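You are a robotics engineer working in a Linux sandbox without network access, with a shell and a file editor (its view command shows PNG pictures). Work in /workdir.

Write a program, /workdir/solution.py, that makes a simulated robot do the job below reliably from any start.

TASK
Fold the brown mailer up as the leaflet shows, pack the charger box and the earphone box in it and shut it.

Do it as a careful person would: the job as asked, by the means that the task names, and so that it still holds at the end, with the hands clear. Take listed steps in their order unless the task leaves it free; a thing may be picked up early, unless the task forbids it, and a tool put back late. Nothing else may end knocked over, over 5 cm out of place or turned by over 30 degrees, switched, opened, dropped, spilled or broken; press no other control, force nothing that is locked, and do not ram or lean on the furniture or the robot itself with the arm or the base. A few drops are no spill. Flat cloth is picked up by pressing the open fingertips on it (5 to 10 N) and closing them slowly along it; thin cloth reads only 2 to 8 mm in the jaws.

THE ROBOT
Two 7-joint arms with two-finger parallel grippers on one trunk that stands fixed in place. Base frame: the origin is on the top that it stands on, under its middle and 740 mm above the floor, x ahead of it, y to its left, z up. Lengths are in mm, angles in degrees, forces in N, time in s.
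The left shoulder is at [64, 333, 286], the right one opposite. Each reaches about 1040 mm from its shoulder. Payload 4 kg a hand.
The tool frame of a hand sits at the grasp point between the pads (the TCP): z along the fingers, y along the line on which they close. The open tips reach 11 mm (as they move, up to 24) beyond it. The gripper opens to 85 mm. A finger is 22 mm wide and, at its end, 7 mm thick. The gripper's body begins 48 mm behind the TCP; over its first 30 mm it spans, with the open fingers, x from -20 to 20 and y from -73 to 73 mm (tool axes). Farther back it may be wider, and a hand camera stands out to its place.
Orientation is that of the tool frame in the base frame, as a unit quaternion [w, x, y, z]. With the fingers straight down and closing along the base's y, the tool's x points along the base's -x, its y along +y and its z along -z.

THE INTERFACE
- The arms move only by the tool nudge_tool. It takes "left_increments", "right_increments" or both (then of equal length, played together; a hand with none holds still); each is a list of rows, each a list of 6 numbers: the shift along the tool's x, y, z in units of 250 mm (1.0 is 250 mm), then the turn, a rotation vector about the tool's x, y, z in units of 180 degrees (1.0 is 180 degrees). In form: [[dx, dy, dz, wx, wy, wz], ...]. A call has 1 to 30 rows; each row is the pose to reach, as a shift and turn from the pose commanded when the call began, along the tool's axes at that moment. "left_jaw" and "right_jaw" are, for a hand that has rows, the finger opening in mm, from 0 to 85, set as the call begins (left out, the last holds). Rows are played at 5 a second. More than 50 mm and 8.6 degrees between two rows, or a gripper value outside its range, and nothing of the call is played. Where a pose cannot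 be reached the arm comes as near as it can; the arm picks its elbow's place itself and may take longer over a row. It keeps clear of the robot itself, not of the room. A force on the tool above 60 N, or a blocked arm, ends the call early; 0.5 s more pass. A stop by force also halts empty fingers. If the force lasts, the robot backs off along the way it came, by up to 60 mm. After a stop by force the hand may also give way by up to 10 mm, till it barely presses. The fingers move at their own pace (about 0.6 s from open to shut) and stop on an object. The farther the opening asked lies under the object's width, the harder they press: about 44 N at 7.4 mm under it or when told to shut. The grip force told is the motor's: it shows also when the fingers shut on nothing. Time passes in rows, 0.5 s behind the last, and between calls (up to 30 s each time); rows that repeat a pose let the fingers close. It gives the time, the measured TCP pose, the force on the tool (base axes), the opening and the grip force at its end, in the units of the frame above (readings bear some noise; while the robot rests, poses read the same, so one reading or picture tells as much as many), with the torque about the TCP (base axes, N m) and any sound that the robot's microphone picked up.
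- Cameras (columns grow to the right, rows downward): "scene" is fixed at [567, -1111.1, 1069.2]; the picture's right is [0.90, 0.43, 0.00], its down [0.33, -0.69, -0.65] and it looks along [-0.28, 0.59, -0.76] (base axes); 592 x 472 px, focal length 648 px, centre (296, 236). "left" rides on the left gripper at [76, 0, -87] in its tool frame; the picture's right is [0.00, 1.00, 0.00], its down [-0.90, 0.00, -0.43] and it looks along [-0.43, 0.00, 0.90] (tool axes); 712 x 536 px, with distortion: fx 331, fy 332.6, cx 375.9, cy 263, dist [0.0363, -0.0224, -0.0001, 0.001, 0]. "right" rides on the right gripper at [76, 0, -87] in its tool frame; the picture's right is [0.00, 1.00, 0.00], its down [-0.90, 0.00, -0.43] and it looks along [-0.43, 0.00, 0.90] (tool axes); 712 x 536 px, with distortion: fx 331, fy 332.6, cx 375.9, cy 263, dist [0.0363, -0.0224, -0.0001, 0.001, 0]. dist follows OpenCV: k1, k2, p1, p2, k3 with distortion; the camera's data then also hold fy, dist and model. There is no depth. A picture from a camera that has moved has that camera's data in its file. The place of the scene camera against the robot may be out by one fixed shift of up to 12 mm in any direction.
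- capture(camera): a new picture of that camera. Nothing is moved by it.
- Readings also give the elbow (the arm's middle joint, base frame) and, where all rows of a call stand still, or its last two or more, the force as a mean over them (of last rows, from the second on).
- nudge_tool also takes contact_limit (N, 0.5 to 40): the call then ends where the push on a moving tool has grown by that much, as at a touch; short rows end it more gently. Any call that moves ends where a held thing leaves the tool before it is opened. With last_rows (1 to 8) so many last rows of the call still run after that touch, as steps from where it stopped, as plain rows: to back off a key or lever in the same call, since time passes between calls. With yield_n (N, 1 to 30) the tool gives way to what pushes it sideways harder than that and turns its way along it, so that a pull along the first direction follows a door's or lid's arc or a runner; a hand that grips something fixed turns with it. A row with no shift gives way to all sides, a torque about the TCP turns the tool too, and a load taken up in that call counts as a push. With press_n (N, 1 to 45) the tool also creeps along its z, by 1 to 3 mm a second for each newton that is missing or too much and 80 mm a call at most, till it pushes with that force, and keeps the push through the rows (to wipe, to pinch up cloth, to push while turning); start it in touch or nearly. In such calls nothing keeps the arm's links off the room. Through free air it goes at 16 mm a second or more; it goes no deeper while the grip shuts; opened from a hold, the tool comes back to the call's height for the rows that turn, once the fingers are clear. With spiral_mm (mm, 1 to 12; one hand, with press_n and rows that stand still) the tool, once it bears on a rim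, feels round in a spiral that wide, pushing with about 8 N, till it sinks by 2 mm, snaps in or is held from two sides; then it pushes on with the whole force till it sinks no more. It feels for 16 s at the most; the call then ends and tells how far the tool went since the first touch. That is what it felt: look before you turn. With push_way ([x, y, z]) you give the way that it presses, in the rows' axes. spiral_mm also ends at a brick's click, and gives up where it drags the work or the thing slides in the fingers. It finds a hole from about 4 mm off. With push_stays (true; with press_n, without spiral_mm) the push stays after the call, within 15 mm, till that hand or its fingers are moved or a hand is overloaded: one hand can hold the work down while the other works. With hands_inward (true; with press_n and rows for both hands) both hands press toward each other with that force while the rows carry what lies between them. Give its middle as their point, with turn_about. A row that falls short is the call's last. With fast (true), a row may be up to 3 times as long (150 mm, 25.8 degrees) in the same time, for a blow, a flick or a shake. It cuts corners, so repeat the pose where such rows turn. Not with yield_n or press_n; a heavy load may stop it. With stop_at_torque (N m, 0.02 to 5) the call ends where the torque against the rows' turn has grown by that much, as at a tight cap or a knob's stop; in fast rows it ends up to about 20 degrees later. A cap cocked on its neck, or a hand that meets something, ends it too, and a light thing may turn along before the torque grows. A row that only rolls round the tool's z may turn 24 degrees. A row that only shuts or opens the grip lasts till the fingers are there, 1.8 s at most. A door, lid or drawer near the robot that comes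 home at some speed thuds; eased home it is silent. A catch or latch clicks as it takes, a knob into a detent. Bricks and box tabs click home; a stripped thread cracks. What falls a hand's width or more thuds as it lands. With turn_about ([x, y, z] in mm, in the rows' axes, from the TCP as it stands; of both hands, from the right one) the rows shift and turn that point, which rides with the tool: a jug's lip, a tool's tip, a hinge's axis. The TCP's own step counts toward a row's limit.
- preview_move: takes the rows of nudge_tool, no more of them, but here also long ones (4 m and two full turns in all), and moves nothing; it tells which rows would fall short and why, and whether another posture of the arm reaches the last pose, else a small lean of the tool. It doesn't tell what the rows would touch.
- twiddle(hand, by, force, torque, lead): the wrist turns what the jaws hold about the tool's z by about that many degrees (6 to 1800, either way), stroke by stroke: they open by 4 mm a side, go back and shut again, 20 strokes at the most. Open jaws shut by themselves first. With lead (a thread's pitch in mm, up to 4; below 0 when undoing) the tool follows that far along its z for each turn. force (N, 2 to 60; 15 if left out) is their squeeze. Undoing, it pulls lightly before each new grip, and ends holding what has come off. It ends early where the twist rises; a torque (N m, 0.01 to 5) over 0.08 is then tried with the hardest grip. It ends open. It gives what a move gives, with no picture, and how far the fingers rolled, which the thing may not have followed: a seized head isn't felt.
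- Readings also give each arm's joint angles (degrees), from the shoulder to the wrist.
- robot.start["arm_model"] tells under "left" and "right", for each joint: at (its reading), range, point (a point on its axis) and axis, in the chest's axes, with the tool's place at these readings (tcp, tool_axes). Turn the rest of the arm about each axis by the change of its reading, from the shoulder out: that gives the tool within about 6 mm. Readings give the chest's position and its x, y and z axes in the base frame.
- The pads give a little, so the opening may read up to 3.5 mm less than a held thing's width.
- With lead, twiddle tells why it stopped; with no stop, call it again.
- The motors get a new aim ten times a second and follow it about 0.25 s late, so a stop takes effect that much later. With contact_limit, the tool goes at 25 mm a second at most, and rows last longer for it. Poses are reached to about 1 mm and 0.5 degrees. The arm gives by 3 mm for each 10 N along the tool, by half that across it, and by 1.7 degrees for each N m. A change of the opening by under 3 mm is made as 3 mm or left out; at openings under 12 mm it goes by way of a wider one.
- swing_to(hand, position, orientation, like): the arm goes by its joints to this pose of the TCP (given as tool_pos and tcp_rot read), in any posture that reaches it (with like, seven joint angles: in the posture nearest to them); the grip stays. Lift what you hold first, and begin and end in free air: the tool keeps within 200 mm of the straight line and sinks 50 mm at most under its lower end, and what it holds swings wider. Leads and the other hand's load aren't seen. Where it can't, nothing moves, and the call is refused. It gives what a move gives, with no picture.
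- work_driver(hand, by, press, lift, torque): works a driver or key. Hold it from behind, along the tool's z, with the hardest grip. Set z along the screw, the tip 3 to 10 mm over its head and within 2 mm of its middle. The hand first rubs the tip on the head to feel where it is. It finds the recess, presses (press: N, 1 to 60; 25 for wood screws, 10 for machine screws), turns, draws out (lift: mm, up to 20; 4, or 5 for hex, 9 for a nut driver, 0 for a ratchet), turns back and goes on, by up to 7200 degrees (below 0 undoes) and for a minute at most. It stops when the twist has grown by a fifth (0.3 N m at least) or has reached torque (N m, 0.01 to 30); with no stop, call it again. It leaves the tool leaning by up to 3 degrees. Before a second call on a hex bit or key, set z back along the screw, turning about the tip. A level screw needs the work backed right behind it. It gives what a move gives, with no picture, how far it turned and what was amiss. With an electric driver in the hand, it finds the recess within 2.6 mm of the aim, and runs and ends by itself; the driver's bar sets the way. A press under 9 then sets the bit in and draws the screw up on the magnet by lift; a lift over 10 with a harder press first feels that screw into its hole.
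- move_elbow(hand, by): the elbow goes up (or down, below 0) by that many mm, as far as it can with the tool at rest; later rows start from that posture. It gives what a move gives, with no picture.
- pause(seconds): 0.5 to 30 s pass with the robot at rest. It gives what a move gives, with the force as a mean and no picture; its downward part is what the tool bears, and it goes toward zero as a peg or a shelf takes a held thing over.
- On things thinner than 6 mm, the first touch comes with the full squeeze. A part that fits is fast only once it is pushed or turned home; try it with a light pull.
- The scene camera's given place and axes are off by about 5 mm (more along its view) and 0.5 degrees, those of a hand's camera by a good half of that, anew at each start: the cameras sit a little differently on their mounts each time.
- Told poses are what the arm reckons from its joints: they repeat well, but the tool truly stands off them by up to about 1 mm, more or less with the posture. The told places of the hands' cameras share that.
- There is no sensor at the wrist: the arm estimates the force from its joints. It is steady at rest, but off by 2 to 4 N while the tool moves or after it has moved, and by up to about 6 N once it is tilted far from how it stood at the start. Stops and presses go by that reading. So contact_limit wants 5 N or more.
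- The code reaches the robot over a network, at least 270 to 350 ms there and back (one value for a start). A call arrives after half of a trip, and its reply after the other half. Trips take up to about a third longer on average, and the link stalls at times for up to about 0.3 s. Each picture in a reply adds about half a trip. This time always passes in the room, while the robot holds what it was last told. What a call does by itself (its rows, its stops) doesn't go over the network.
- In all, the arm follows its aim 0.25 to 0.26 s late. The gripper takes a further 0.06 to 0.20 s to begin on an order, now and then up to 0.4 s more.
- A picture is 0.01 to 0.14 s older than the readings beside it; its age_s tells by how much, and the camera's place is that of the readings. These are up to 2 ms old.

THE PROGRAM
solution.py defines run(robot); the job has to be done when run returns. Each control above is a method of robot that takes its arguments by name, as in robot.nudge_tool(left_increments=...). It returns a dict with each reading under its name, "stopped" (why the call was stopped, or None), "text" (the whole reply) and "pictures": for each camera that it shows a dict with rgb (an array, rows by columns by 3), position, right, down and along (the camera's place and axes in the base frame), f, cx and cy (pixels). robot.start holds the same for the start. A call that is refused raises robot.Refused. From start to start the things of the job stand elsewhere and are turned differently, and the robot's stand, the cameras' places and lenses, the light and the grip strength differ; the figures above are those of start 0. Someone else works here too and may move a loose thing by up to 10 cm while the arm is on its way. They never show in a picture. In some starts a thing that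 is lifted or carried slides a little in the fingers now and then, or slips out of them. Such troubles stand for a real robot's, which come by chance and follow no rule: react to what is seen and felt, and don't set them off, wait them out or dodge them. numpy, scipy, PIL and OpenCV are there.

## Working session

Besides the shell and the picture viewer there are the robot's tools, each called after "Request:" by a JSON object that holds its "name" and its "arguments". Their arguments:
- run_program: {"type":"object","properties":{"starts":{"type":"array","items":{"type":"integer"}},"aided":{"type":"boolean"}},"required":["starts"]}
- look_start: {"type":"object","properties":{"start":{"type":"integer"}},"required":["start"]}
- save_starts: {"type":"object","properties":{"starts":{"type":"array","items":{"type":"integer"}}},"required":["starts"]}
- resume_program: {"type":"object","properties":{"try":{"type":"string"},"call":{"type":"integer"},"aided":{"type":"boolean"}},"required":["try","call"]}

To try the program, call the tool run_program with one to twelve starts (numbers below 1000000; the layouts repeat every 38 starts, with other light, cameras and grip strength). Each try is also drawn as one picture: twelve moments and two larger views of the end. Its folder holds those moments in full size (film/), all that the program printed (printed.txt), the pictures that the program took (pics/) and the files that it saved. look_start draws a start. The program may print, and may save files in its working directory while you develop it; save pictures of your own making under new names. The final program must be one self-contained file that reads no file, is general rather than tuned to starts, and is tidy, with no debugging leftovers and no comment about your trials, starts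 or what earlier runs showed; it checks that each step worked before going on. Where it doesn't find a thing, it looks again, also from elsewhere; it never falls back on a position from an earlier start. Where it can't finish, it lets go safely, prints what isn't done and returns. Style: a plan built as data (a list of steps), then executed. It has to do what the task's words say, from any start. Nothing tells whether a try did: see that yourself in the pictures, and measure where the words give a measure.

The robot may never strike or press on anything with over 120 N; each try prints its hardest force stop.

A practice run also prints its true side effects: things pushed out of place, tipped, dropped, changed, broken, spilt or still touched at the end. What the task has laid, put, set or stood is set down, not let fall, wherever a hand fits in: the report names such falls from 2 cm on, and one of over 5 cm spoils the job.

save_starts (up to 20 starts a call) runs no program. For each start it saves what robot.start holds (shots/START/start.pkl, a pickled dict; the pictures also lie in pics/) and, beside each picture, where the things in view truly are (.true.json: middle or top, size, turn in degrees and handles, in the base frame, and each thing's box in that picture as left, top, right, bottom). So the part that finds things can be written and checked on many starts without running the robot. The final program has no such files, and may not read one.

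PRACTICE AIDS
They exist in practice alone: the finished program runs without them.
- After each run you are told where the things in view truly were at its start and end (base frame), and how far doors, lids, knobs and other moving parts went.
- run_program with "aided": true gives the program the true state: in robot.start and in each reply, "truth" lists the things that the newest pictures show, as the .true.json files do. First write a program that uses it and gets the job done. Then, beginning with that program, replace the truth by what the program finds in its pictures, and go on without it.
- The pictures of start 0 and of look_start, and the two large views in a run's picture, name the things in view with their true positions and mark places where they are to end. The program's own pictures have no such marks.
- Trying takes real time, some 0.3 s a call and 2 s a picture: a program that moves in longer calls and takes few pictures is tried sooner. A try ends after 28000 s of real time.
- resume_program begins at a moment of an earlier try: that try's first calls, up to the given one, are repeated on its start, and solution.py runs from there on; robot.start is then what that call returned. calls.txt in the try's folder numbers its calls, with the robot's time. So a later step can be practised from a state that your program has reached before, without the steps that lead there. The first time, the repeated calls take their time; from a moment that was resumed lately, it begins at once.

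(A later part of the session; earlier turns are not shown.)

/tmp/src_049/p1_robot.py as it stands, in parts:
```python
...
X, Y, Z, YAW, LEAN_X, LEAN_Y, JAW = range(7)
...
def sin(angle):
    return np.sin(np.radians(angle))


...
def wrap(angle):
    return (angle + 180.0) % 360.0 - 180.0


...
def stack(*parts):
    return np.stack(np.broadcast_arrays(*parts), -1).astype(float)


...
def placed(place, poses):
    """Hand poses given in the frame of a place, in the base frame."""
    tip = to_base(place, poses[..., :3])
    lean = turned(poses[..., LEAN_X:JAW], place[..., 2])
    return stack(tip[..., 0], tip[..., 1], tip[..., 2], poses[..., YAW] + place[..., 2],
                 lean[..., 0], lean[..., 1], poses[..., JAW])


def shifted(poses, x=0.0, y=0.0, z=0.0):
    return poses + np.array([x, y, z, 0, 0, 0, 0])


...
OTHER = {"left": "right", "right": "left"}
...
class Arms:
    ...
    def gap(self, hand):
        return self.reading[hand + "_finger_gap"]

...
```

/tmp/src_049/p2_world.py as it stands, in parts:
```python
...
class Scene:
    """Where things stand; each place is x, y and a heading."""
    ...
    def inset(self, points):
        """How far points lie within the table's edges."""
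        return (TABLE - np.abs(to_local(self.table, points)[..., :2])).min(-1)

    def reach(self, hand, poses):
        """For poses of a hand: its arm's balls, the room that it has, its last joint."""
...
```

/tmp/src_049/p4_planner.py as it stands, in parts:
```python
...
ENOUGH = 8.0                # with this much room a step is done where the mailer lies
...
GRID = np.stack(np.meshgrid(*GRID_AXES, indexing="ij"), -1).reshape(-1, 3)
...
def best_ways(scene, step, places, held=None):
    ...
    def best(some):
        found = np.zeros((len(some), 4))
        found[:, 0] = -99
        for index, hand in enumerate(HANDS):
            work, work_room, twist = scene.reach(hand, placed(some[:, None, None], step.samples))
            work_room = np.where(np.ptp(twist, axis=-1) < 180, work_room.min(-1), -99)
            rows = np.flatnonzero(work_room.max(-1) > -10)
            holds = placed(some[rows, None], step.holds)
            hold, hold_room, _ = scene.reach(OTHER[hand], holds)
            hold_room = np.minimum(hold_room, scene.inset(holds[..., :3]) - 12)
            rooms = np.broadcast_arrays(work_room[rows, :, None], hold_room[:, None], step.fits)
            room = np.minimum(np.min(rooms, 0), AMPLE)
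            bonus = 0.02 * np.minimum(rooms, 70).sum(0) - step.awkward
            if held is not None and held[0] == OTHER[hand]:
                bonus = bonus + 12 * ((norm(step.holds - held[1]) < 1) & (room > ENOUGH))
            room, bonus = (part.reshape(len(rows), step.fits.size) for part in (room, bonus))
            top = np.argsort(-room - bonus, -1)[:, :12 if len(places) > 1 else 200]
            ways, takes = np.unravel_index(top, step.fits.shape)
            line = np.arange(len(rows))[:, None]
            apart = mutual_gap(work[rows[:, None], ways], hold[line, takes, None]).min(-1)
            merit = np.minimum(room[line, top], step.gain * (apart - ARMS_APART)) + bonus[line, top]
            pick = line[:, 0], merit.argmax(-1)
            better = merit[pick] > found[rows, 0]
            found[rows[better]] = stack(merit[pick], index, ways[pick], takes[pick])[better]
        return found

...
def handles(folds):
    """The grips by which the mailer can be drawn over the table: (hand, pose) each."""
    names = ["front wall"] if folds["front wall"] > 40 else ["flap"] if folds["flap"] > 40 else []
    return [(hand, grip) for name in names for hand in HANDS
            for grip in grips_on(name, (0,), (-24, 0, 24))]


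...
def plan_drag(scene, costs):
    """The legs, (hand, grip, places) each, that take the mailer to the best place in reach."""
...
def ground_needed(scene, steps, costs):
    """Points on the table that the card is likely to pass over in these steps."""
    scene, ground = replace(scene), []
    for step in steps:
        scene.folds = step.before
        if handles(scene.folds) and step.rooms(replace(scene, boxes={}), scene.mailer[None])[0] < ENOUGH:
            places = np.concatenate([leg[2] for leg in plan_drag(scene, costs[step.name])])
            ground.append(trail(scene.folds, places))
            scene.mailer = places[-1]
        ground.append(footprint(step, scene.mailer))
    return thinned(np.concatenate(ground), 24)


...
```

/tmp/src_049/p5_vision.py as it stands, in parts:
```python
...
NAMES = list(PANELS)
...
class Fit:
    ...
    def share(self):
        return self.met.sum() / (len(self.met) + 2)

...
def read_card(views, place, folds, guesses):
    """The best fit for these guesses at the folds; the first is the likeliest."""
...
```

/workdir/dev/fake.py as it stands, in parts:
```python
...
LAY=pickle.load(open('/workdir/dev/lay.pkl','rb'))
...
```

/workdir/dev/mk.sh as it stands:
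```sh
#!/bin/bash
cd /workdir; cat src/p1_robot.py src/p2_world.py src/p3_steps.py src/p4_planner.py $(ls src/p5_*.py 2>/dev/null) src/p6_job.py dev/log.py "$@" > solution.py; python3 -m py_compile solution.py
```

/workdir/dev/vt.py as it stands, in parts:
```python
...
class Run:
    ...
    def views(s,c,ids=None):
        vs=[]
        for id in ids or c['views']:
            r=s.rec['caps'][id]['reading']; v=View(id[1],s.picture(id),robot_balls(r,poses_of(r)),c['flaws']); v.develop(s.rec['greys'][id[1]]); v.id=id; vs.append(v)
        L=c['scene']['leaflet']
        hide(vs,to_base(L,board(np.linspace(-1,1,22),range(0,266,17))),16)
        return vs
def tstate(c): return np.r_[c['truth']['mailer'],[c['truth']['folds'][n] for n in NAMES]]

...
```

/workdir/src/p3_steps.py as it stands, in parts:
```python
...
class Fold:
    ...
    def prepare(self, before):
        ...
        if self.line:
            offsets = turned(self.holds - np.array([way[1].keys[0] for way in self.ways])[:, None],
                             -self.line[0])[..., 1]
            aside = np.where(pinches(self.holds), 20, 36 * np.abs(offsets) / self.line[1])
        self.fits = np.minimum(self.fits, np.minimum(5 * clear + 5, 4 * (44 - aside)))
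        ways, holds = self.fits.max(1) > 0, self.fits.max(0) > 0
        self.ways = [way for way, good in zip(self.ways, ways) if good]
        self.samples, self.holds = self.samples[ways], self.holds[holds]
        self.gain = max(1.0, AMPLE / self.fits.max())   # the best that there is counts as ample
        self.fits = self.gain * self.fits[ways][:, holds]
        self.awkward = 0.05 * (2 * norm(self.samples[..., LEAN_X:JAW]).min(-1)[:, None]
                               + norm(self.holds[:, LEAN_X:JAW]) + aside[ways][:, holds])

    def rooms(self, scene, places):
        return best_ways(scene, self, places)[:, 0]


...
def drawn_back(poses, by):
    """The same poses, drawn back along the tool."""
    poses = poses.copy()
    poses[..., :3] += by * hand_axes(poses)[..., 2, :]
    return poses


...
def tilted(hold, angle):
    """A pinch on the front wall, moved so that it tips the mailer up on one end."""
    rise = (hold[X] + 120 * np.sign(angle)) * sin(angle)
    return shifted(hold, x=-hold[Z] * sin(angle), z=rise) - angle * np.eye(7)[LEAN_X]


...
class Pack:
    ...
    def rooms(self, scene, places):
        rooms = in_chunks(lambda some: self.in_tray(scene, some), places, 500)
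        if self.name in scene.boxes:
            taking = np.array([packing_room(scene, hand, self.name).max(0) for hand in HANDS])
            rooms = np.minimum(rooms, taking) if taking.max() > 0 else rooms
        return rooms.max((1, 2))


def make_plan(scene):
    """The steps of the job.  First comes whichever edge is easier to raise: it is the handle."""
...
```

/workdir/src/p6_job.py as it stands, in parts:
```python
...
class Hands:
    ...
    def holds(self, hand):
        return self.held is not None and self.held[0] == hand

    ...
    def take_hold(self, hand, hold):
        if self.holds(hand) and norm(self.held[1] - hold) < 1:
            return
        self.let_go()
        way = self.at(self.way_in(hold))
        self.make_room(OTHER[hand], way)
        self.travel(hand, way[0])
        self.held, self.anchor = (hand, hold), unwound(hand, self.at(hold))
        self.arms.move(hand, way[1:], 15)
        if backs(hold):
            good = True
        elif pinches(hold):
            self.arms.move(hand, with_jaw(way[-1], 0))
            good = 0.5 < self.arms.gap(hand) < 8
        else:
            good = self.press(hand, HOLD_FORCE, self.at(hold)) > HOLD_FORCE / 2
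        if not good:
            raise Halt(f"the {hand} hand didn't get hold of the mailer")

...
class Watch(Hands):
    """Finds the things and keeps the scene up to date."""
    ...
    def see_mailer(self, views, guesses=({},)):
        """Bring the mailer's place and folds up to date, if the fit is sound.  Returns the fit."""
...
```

```bash
cd /workdir; cat > dev/ev.py <<'E'
exec(open('/workdir/dev/vt.py').read()); exec(open('/workdir/src/p6_job.py').read())
import types
for name in sys.argv[2:]:
    R=Run(name)
    for c in R.calls:
        if c['kind']!='see' or not c['truth']: continue
        sc=Scene(**c['scene']); vs=R.views(c); g=c['args'][0] if c['args'] else ({},)
        old=read_card(vs,sc.mailer,sc.folds,g)
        if old.share()>float(sys.argv[1]): continue
        t=time.time(); J=types.SimpleNamespace(scene=sc); fit=Watch.see_mailer(J,vs,g); T=tstate(c)
        def d(f):
            e=f.state-T; e[2]=wrap(e[2]); return '%.2f n%d %s %s'%(f.share(),len(f.met),e[:3],{n:round(x) for n,x in zip(NAMES,e[3:]) if abs(x)>5 and n in c['truth']['fresh']})
        print(name[-3:],c['step'],c['views'][-1],'%.1fs'%(time.time()-t),'| old',d(old),'| new',d(fit),flush=True)
E
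(python3 dev/ev.py 0.6 049_start143 049_start119 049_start118 049_start116 049_start120 > /tmp/e1.txt 2>&1 &  python3 dev/ev.py 0.6 049_start124 049_start126 049_start127 049_start146 > /tmp/e2.txt 2>&1; wait); cat /tmp/e1.txt /tmp/e2.txt | cut -c1-260
```

```text
143 back wall (155, 'right') 0.9s | old 0.58 n201 [ 0.3 -1.6  0.2] {} | new 0.58 n201 [ 0.3 -1.6  0.2] {}
143 right back ear (175, 'right') 0.8s | old 0.52 n228 [-0.6 -3.3 -0.4] {'back wall': 6, 'left back ear': 10} | new 0.56 n207 [-0.8 -2.9 -0.3] {'left back ear': 10}
143 right back ear (183, 'left') 2.6s | old 0.38 n305 [ 0.4 -0.4  0.1] {'back wall': 11, 'left back ear': 10} | new 0.69 n256 [ 0.3 -0.4 -0.1] {'left back ear': 10}
143 right back ear (187, 'left') 3.3s | old 0.40 n458 [ 0.6 -0.5  0.1] {'back wall': 11, 'left back ear': 10} | new 0.69 n406 [ 0.4 -0.6 -0.1] {'left back ear': 11}
143 right back ear (189, 'left') 4.1s | old 0.44 n580 [ 0.4 -0.3  0. ] {'back wall': 11, 'left back ear': 10} | new 0.71 n529 [ 0.4 -0.6 -0.1] {'left back ear': 11}
143 right back ear (194, 'right') 2.5s | old 0.56 n286 [-1.6 -0.2  0.1] {'back wall': 10, 'left back ear': 10} | new 0.74 n284 [-1.3  0.4 -0. ] {}
119 back wall (165, 'right') 3.5s | old 0.40 n329 [-0.2  1.3  0.2] {'back wall': -9, 'left back ear': 7, 'left wing': 8} | new 0.72 n310 [-0.8  0.7  0.1] {'right back ear': 30}
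119 right back ear (178, 'right') 0.1s | old 0.38 n55 [-1.8  0.  -0.3] {'front wall': -12, 'back wall': 14, 'right back ear': 31} | new 0.38 n55 [-1.8  0.  -0.3] {'front wall': -12, 'back wall': 14, 'right back ear': 31}
119 right back ear (183, 'right') 0.6s | old 0.46 n185 [-1.2 -1.2 -0.6] {'front wall': -11, 'back wall': 15, 'right back ear': 30} | new 0.60 n179 [-1.2 -0.9 -0.6] {'front wall': -12, 'right back ear': 28}
119 right back ear (191, 'left') 2.6s | old 0.44 n202 [-1.7 -0.8 -0.1] {'front wall': -11, 'back wall': 10} | new 0.74 n198 [-1.5 -0.9 -0.2] {'front wall': -11}
119 right back ear (194, 'left') 3.5s | old 0.36 n366 [-1.3 -0.5 -0.1] {'front wall': -11, 'back wall': 10, 'right back ear': -6} | new 0.71 n339 [-1.2 -0.5 -0.2] {'front wall': -11}
119 right back ear (196, 'left') 4.4s | old 0.42 n475 [-1.3 -0.2 -0.2] {'front wall': -5, 'back wall': 10} | new 0.73 n451 [-1.2 -0.3 -0.2] {}
118 front wall (49, 'right') 0.3s | old 0.01 n342 [-11.8  36.3   1. ] {} | new 0.77 n315 [-0.1  1.2  0.3] {}
118 right back ear (171, 'left') 2.6s | old 0.51 n443 [0.9 1.3 0.1] {'back wall': 9} | new 0.77 n387 [0.8 1.1 0.1] {}
118 shut (422, 'left') 4.3s | old 0.04 n381 [  -3.4 -106.4  -17.5] {'lid': 15, 'flap': 19} | new 0.72 n343 [0.6 2.4 0.4] {}
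118 shut (427, 'right') 0.7s | old 0.49 n525 [ 0.2  2.3 -0. ] {'lid': 22} | new 0.71 n533 [ 0.3  2.4 -0.2] {}
120 right back ear (186, 'left') 2.7s | old 0.54 n434 [ 0.6  1.  -0.2] {'back wall': 6} | new 0.77 n384 [ 0.5  0.9 -0.3] {}
124 back wall (155, 'right') 3.4s | old 0.54 n409 [-0.5  0.2  0.4] {'flap': -9, 'left back ear': 17, 'right wing': 8} | new 0.81 n373 [-0.4  0.3  0.4] {'left back ear': 18}
126 right back ear (164, 'left') 2.7s | old 0.52 n433 [ 0.9  0.2 -0.2] {'back wall': 8} | new 0.78 n386 [ 1.1  0.2 -0.2] {}
127 right back ear (174, 'left') 2.4s | old 0.57 n150 [-0.2 -0.3 -0.1] {'back wall': 8, 'left back ear': 5} | new 0.79 n163 [-0.1 -0.5 -0.1] {'left back ear': 5}
```

```bash
cd /workdir; python3 - <<'E'
def sub(f,a,b):
    s=open(f).read(); assert s.count(a)==1,(f,a,s.count(a)); open(f,'w').write(s.replace(a,b))
P6='src/p6_job.py'
sub(P6,'''            good = 0.5 < self.arms.gap(hand) < 8
''','''            good = 0.5 < self.arms.gap(hand) < 8
            if good and hold[Y] < 0:
                self.scene.folds = {**self.scene.folds, "front wall": 90}
''')
E
rm -f /tmp/outlook_*.pkl; (python3 dev/fake.py 18 blind > /tmp/f18.txt 2>&1 & python3 dev/fake.py 5 blind > /tmp/f5.txt 2>&1; wait); grep -v "view\|short\|edge\|in hand" /tmp/f18.txt | cut -c1-150; grep "room\|HALT\|END\|Stop\|The m\|==" /tmp/f5.txt | cut -c1-100
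```

```text
  13  103 == front wall
  13  107    parks charger box left [27.  0.  8.  0.  0. 10. 74.] [160.  40. -30.]
  34  109    parks earphone box right [  0.   0.   5.   0. -12.   0.  74.] [ 680. -720.    0.]
  54  109  room 27.2 right hold [  0.  25.   3. 120. -15.  26.  44.] way [  32.  -140.     1.4   90.    20.     0.     0. ]
  67  109  work
 100  109 == flap
 100  110    drag right [  0.  -56.5  26.    0.   24.    0.   34. ] [ 320. -480.  -75.]
 115  110  room 27.7 right hold [-30. 145.   3. 210. -26. -15.  44.] way [  0.  305.9   1.4  90.   20.   -0.    0. ]
 137  110  work
 160  110 == lid
 160  110  room 30.8 right hold [-168.     0.     0.9  360.   -14.     0.    62. ] way [-50. 228.  26.   0.   0.  -0.   0.]
 179  110  work
 202  110 == back wall
 202  110  room 29.1 right hold [-188.     0.     2.8  135.   -19.8   19.8   62. ] way [-72.   81.4  48.7   0.    0.   34.    0. ]
 219  111  work
 255  111 == right back ear
 255  111  room 26.2 right hold [-25.  -56.5  26.    0.  -36.   -0.   34. ] way [138. 105.  16.   0.  38.   0.   0.]
 271  112  work
 290  112 == right front ear
 290  112  room 41.6 right hold [-25.  -56.5  26.    0.  -36.   -0.   34. ] way [ 138. -109.   27.  315.   18.    0.    0.]
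 294  113  work
 310  113 == right outer wall
 310  113  room 10.0 right hold [-52.  -56.5  26.    0.  -36.   -0.   34. ] way [135.  34. 128. -90.  28.   0.   0.]
 326  113  work
 342  113    !! room left -14.858468805433303 [ 251.2 -441.6   33.7  -75.   -11.    41.1    0. ]
 363  113 == right inner wall
 363  113  room 33.3 right hold [-52.  -56.5  26.    0.  -36.   -0.   34. ] way [135.  34. 128. -90.  28.   0.   0.]
 367  113  work
 408  113 == left back ear
 408  114    drag right [  0.  -56.5  26.    0.   24.    0.   34. ] [ 320. -280.   90.]
 429  114  room 30.0 right hold [ 52.  -56.5  26.    0.   12.    0.   34. ] way [-138.   108.4   16.   155.   -38.     0.     0. ]
 454  114  work
 473  115 == left front ear
 473  115  room 42.9 right hold [ 52.  -56.5  26.    0.   12.    0.   34. ] way [-138. -109.   27.  225.  -18.    0.    0.]
 478  115  work
 493  115 == left outer wall
 493  115  room 29.7 right hold [ 52.  -56.5  26.    0.   24.    0.   34. ] way [-135.   34.  128.  -90.  -28.    0.    0.]
 504  115  work
 540  115 == left inner wall
 540  115  room 31.1 right hold [ 52.  -56.5  26.    0.   24.    0.   34. ] way [-135.   34.  128.  -90.  -28.    0.    0.]
 544  115  work
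 585  115 == left wing
 585  115  room 30.3 right hold [ 52.  -56.5  26.    0.   24.    0.   34. ] way [-135.9  105.   116.   180.   -38.     0.     0. ]
 590  115  work
 615  115 == right wing
 615  115  room 16.2 left hold [  0.  -56.5  26.  180.  -24.   -0.   34. ] way [135.9 105.  116.    0.   30.    0.    0. ]
 630  115  work
 654  116 == charger box
 657  116  room [-43.9 -54.1 -34.9 -43.9 -54.1 -34.9  30.   29.   28.    3.6  -4.7   6.4]
 677  117  work
 700  118 == earphone box
 700  118  room [-572.4 -582.3 -560.5 -429.6 -421.5 -439.8 -132.7 -147.4 -114.6   30.    29.    28. ]
 727  118  work
 745  118 == shut
 745  118  room 22.6 right hold [50.  68.4 42.  90.  19.  32.9  0. ] way [ 40.   57.4 193.8 180.    0.    8.   60. ]
 762  118  work
The mailer is folded, packed and shut.
 803  118 END calls 249 pics 93
  14   94 == front wall
  68  102  room 17.3 right hold [-60.  25.   3. 120. -15.  26.  44.] way [ -60. -140.   -1.  -90.   
 121  103 == flap
 141  103  room 28.0 right hold [ 30. 145.   3. 270.  -0. -30.  44.] way [  0.  305.9   1.4  90.  -2
 185  104 == lid
 185  104  room 29.8 right hold [-168.     0.     2.8  180.   -28.     0.    62. ] way [-50. 228.  2
 227  104 == back wall
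 227  104  room 37.1 right hold [-168.     0.     2.8  180.   -28.     0.    62. ] way [-72.   81.4 
 271  105 == right back ear
 298  105  room 32.9 left hold [  0.  -56.5  26.  180.  -24.   -0.   34. ] way [138. 105.  16.   0. 
 321  106 == right front ear
 321  106  room 41.6 left hold [  0.  -56.5  26.  180.  -24.   -0.   34. ] way [ 138. -109.   27.  3
 342  106 == right outer wall
 342  106  room 29.1 left hold [-52.  -56.5  26.  180.  -36.   -0.   34. ] way [135.  34. 128. -90. 
 393  106 == right inner wall
 393  106  room 41.7 left hold [-52.  -56.5  26.  180.  -36.   -0.   34. ] way [135.  34. 128. -90. 
 438  106 == left back ear
 458  107  room 30.0 right hold [ 52.  -56.5  26.    0.   12.    0.   34. ] way [-138.   108.4   16.
 500  108 == left front ear
 500  108  room 42.5 right hold [ 52.  -56.5  26.    0.   12.    0.   34. ] way [-138. -109.   27.  
 522  108 == left outer wall
 522  108  room 28.0 right hold [ 52.  -56.5  26.    0.   24.    0.   34. ] way [-135.   34.  128.  
 572  108 == left inner wall
 572  108  room 30.7 right hold [ 52.  -56.5  26.    0.   24.    0.   34. ] way [-135.   34.  128.  
 616  108 == left wing
 616  108  room 30.2 right hold [ 52.  -56.5  26.    0.   24.    0.   34. ] way [-135.9  105.   116.
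 645  108 == right wing
 669  109  room 26.8 left hold [-52.  -56.5  26.  180.   -0.   -0.   34. ] way [135.9 105.  116.    
 717  110 == charger box
 720  110  room [-214.5 -216.  -213.1 -220.5 -222.7 -218.2    0.8  -12.1   14.5    0.8  -12.1   14.5
 765  110 == earphone box
 785  113  room [-187.7 -183.6 -193.2 -278.7 -285.9 -270.2   23.8   17.    28.    23.8   17.    28. 
 832  114 == shut
 832  114  room 26.5 left hold [50.  69.6 42.  90.  32.9 19.   0. ] way [ 40.   57.4 193.8   0.    0
The mailer is folded, packed and shut.
 881  114 END calls 279 pics 99
```

```bash
cd /workdir; python3 - <<'E'
def sub(f,a,b):
    s=open(f).read(); assert s.count(a)==1,(f,a,s.count(a)); open(f,'w').write(s.replace(a,b))
P1='src/p1_robot.py';P3='src/p3_steps.py';P4='src/p4_planner.py'
sub(P1,'return poses + np.array([x, y, z, 0, 0, 0, 0])','return poses + stack(x, y, z, 0, 0, 0, 0)')
sub(P3,'''    rise = (hold[X] + 120 * np.sign(angle)) * sin(angle)
    return shifted(hold, x=-hold[Z] * sin(angle), z=rise) - angle * np.eye(7)[LEAN_X]
''','''    rise = (hold[..., X] + 120 * np.sign(angle)) * sin(angle)
    return shifted(hold, x=-hold[..., Z] * sin(angle), z=rise) - angle * np.eye(7)[LEAN_X]
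''')
sub(P3,'''        self.gain = max(''','''        tilts = sorted({stroke.tilt for stroke in self.ways[0]}, key=abs)
        self.stances = np.stack([*(tilted(self.holds, tilt) for tilt in tilts),
                                 drawn_back(self.holds, 45)], 1)
        self.gain = max(''')
sub(P4,'''            holds = placed(some[rows, None], step.holds)
            hold, hold_room, _ = scene.reach(OTHER[hand], holds)
            hold_room = np.minimum(hold_room, scene.inset(holds[..., :3]) - 12)
''','''            holds = placed(some[rows, None, None], step.stances)
            hold, hold_room, _ = scene.reach(OTHER[hand], holds)
            hold_room = np.minimum(hold_room, scene.inset(holds[..., :3]) - 12).min(-1)
''')
sub(P4,'hold[line, takes, None]','hold[line, takes, :1]')
E
rm -f /tmp/outlook_*.pkl; (python3 dev/fake.py 18 blind > /tmp/f18.txt 2>&1 & python3 dev/fake.py 4 blind > /tmp/f4.txt 2>&1; wait); for f in 18 4; do grep "room\|HALT\|END\|Stop\|The m\|drag\|shove\|Error\|line" /tmp/f$f.txt | cut -c1-110; done
```

```text
  54  100  room 27.2 right hold [  0.  25.   3. 120. -15.  26.  44.] way [  32.  -140.     1.4   90.    20.   
 100  101    drag right [  0.  -56.5  26.    0.   24.    0.   34. ] [ 320. -480.  -90.]
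 115  101  room 13.3 right hold [-30. 145.   3. 390. -26. -15.  44.] way [  0.  305.9   1.4  90.   20.   -0.  
 155  101  room 29.9 right hold [-168.     0.     0.9  360.   -14.     0.    62. ] way [-50. 228.  26.   0.  1
 189  101  room 28.9 right hold [-188.     0.     0.9  135.    -9.9    9.9   62. ] way [-72.   81.5  48.6   0.
 243  102  room 29.3 right hold [-52.  -56.5  26.    0.  -24.   -0.   34. ] way [138.  108.4  16.   25.   38. 
 278  103  room 42.8 right hold [-52.  -56.5  26.    0.  -24.   -0.   34. ] way [ 138. -109.   27.  315.   18.
 298  103  room 12.9 right hold [-52.  -56.5  26.  180.  -24.   -0.   34. ] way [135.  34. 128. -90.  28.   0.
 352  103  room 28.7 right hold [-52.  -56.5  26.  180.  -24.   -0.   34. ] way [135.  34. 128. -90.  28.   0.
 396  104    drag right [  0.  -56.5  26.    0.   24.    0.   34. ] [ 360. -320.   90.]
 419  104  room 30.0 right hold [ 52.  -56.5  26.    0.   12.    0.   34. ] way [-138.   108.4   16.   155.   
 461  104  room 42.9 right hold [ 52.  -56.5  26.    0.   12.    0.   34. ] way [-138. -109.   27.  225.  -18.
 482  104  room 24.9 right hold [ 52.  -56.5  26.    0.   24.    0.   34. ] way [-135.   34.  128.  -90.  -28.
 529  105  room 31.6 right hold [ 52.  -56.5  26.    0.   24.    0.   34. ] way [-135.   34.  128.  -90.  -28.
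 574  105  room 30.1 right hold [ 52.  -56.5  26.    0.   24.    0.   34. ] way [-135.9  105.   116.   180.   
 603  105  room 14.3 left hold [-52.  -56.5  26.  180.   -0.   -0.   34. ] way [135.9 105.  116.    0.   38.  
 647  105  room [ -99.3 -109.7  -90.   -99.3 -109.7  -90.    30.    29.    28.     3.6   -4.7    6.4]
 690  107  room [-572.4 -582.3 -560.5 -429.6 -421.5 -439.8 -132.7 -147.4 -114.6   30.    29.    28. ]
 734  108  room 24.8 right hold [50.  68.4 42.  90.  19.  32.9  0. ] way [ 41.5  57.4 196.6   0.  -14.    8.  
The mailer is folded, packed and shut.
 784  108 END calls 242 pics 93
  13  104    shove [60. 60.  0.]
  13  105 HALT there is no place within reach at which to go on
  17  105    shove [60. 60.  0.]
  17  106 HALT there is no place within reach at which to go on
  18  106    shove [60. 60.  0.]
  18  106 HALT there is no place within reach at which to go on
  19  107    shove [60. 60.  0.]
  19  107 HALT there is no place within reach at which to go on
  21  107    shove [60. 60.  0.]
  21  108 HALT there is no place within reach at which to go on
  22  108    shove [60. 60.  0.]
  22  109 HALT there is no place within reach at which to go on
  23  109    shove [60. 60.  0.]
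  23  109 HALT there is no place within reach at which to go on
  24  110    shove [60. 60.  0.]
  24  110 HALT there is no place within reach at which to go on
  25  110    shove [60. 60.  0.]
  25  111 HALT there is no place within reach at which to go on
  27  111    shove [60. 60.  0.]
  27  111 HALT there is no place within reach at which to go on
Stopped: there is no place within reach at which to go on.  Not done: flap, front wall, lid, back wall, right 
  28  112 END calls 4 pics 20
```

```bash
cd /workdir; cat > /tmp/d4.py <<'E'
import sys; sys.argv=['x',sys.argv[1]]
src=open('/workdir/dev/fake.py').read().split("if __name__")[0]; exec(src)
k=int(sys.argv[1]); L=LAY[k]; sc=Scene(L['table'],L['leaflet'],L['brown mailer'].copy()); print(sc)
steps=make_plan(sc); C=pickle.load(open(f'/tmp/outlook_{k}.pkl','rb'))
for s in steps:
    c=C[s.name]; print(s.name,np.isfinite(c).sum(),c.min().round(),GRID[c.argmin()])
for step in steps:
    sc.folds=step.before; r=step.rooms(sc,sc.mailer[None])[0]; print(step.name,r,sc.mailer)
    if handles(sc.folds) and r<ENOUGH:
        legs=plan_drag(sc,C[step.name]); sc.mailer=legs[-1][2][-1]
E
python3 /tmp/d4.py 4
```

```text
Scene(table=array([  6.5, 244.7,  90. ]), leaflet=array([-212.8,  170.7,   84. ]), mailer=array([231., 289.,  59.]), folds={'floor': 0.0, 'front wall': 0.0, 'back wall': 0.0, 'lid': 0.0, 'flap': 0.0, 'left front ear': 0.0, 'left back ear': 0.0, 'left wing': 0.0, 'left outer wall': 0.0, 'left wall top': 0.0, 'left inner wall': 0.0, 'right front ear': 0.0, 'right back ear': 0.0, 'right wing': 0.0, 'right outer wall': 0.0, 'right wall top': 0.0, 'right inner wall': 0.0}, boxes={}, packed={})
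flap 1213 1870.0 [280. 120.   0.]
front wall 1244 1562.0 [280. 480.  60.]
lid 632 1560.0 [280. 480.  60.]
back wall 559 1558.0 [280. 480.  60.]
right back ear 347 1380.0 [240. 400. 105.]
right front ear 807 944.0 [ 280. -320.   90.]
right outer wall 164 944.0 [ 280. -320.   90.]
right inner wall 322 746.0 [ 280. -320.   75.]
left back ear 312 679.0 [ 280. -320.   75.]
left front ear 814 426.0 [280. 280. 105.]
left outer wall 109 426.0 [280. 280. 105.]
left inner wall 280 424.0 [280. 280. 105.]
left wing 387 360.0 [ 280. -320.   75.]
right wing 360 6.0 [240.  40.  30.]
charger box 1565 1.0 [ 160.  560. -120.]
earphone box 1625 0.0 [ 160.  560. -105.]
shut 969 0.0 [ 160.  560. -105.]
flap -99.0 [231. 289.  59.]
front wall 0.19204033834582934 [231. 289.  59.]Traceback (most recent call last):
  File "/tmp/d4.py", line 10, in <module>
    legs=plan_drag(sc,C[step.name]); sc.mailer=legs[-1][2][-1]
  File "p4_planner", line 151, in plan_drag
Halt: there is no place within reach at which to go on
```

```bash
cd /workdir; python3 - <<'E'
def sub(f,a,b):
    s=open(f).read(); assert s.count(a)==1,(f,a,s.count(a)); open(f,'w').write(s.replace(a,b))
P4='src/p4_planner.py'
sub(P4,'''            places = np.concatenate([leg[2] for leg in plan_drag(scene, costs[step.name])])
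''','''            places = GRID[[costs[step.name].argmin()]]
            with suppress(Halt):
                places = np.concatenate([leg[2] for leg in plan_drag(scene, costs[step.name])])
''')
E
mkdir -p /tmp/dry; rm -rf /tmp/drysrc; cp -r src /tmp/drysrc; sed 's#/workdir/src#/tmp/drysrc#' dev/fake.py > /tmp/fake_dry.py
export OMP_NUM_THREADS=1 OPENBLAS_NUM_THREADS=1; (for k in 4 1 3 8 9 14 15 16 17 19 20 21 22 24 25 26 27 28 30 31 33 34 35 37 2 11 12 23 5 6 29 32 0 7 10 13 36; do echo $k; done | xargs -P2 -I{} sh -c 'python3 /tmp/fake_dry.py {} blind > /tmp/dry/{}.txt 2>&1')
```

```text
Still running in the background as job /tmp/bash_jobs.1000/1329342014da (pid 12471).
```

```bash
cd /workdir; cat /tmp/bash_jobs.1000/1329342014da/rc 2>/dev/null; ls /tmp/dry | wc -l; grep -l "The mailer is folded" /tmp/dry/*.txt | wc -l; grep "HALT\|Stop\|!! room\|no route\|Error" /tmp/dry/*.txt | head -40; wc -l src/*.py
```

```text
24
21
/tmp/dry/10.txt:TypeError: Fit.__init__() takes 4 positional arguments but 5 were given
/tmp/dry/18.txt: 327  103    !! room left -14.858468805433303 [ 251.2 -441.6   33.7  -75.   -11.    41.1    0. ]
/tmp/dry/34.txt: 738  127 HALT the earphone box couldn't be taken where it lay
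/tmp/dry/35.txt: 307   24    !! room left -14.858468805433303 [ 251.2 -441.6   33.7  -75.   -11.    41.1    0. ]
   362 src/p1_robot.py
   155 src/p2_world.py
   512 src/p3_steps.py
   396 src/p4_planner.py
   500 src/p5_vision.py
   632 src/p6_job.py
  2557 total
```

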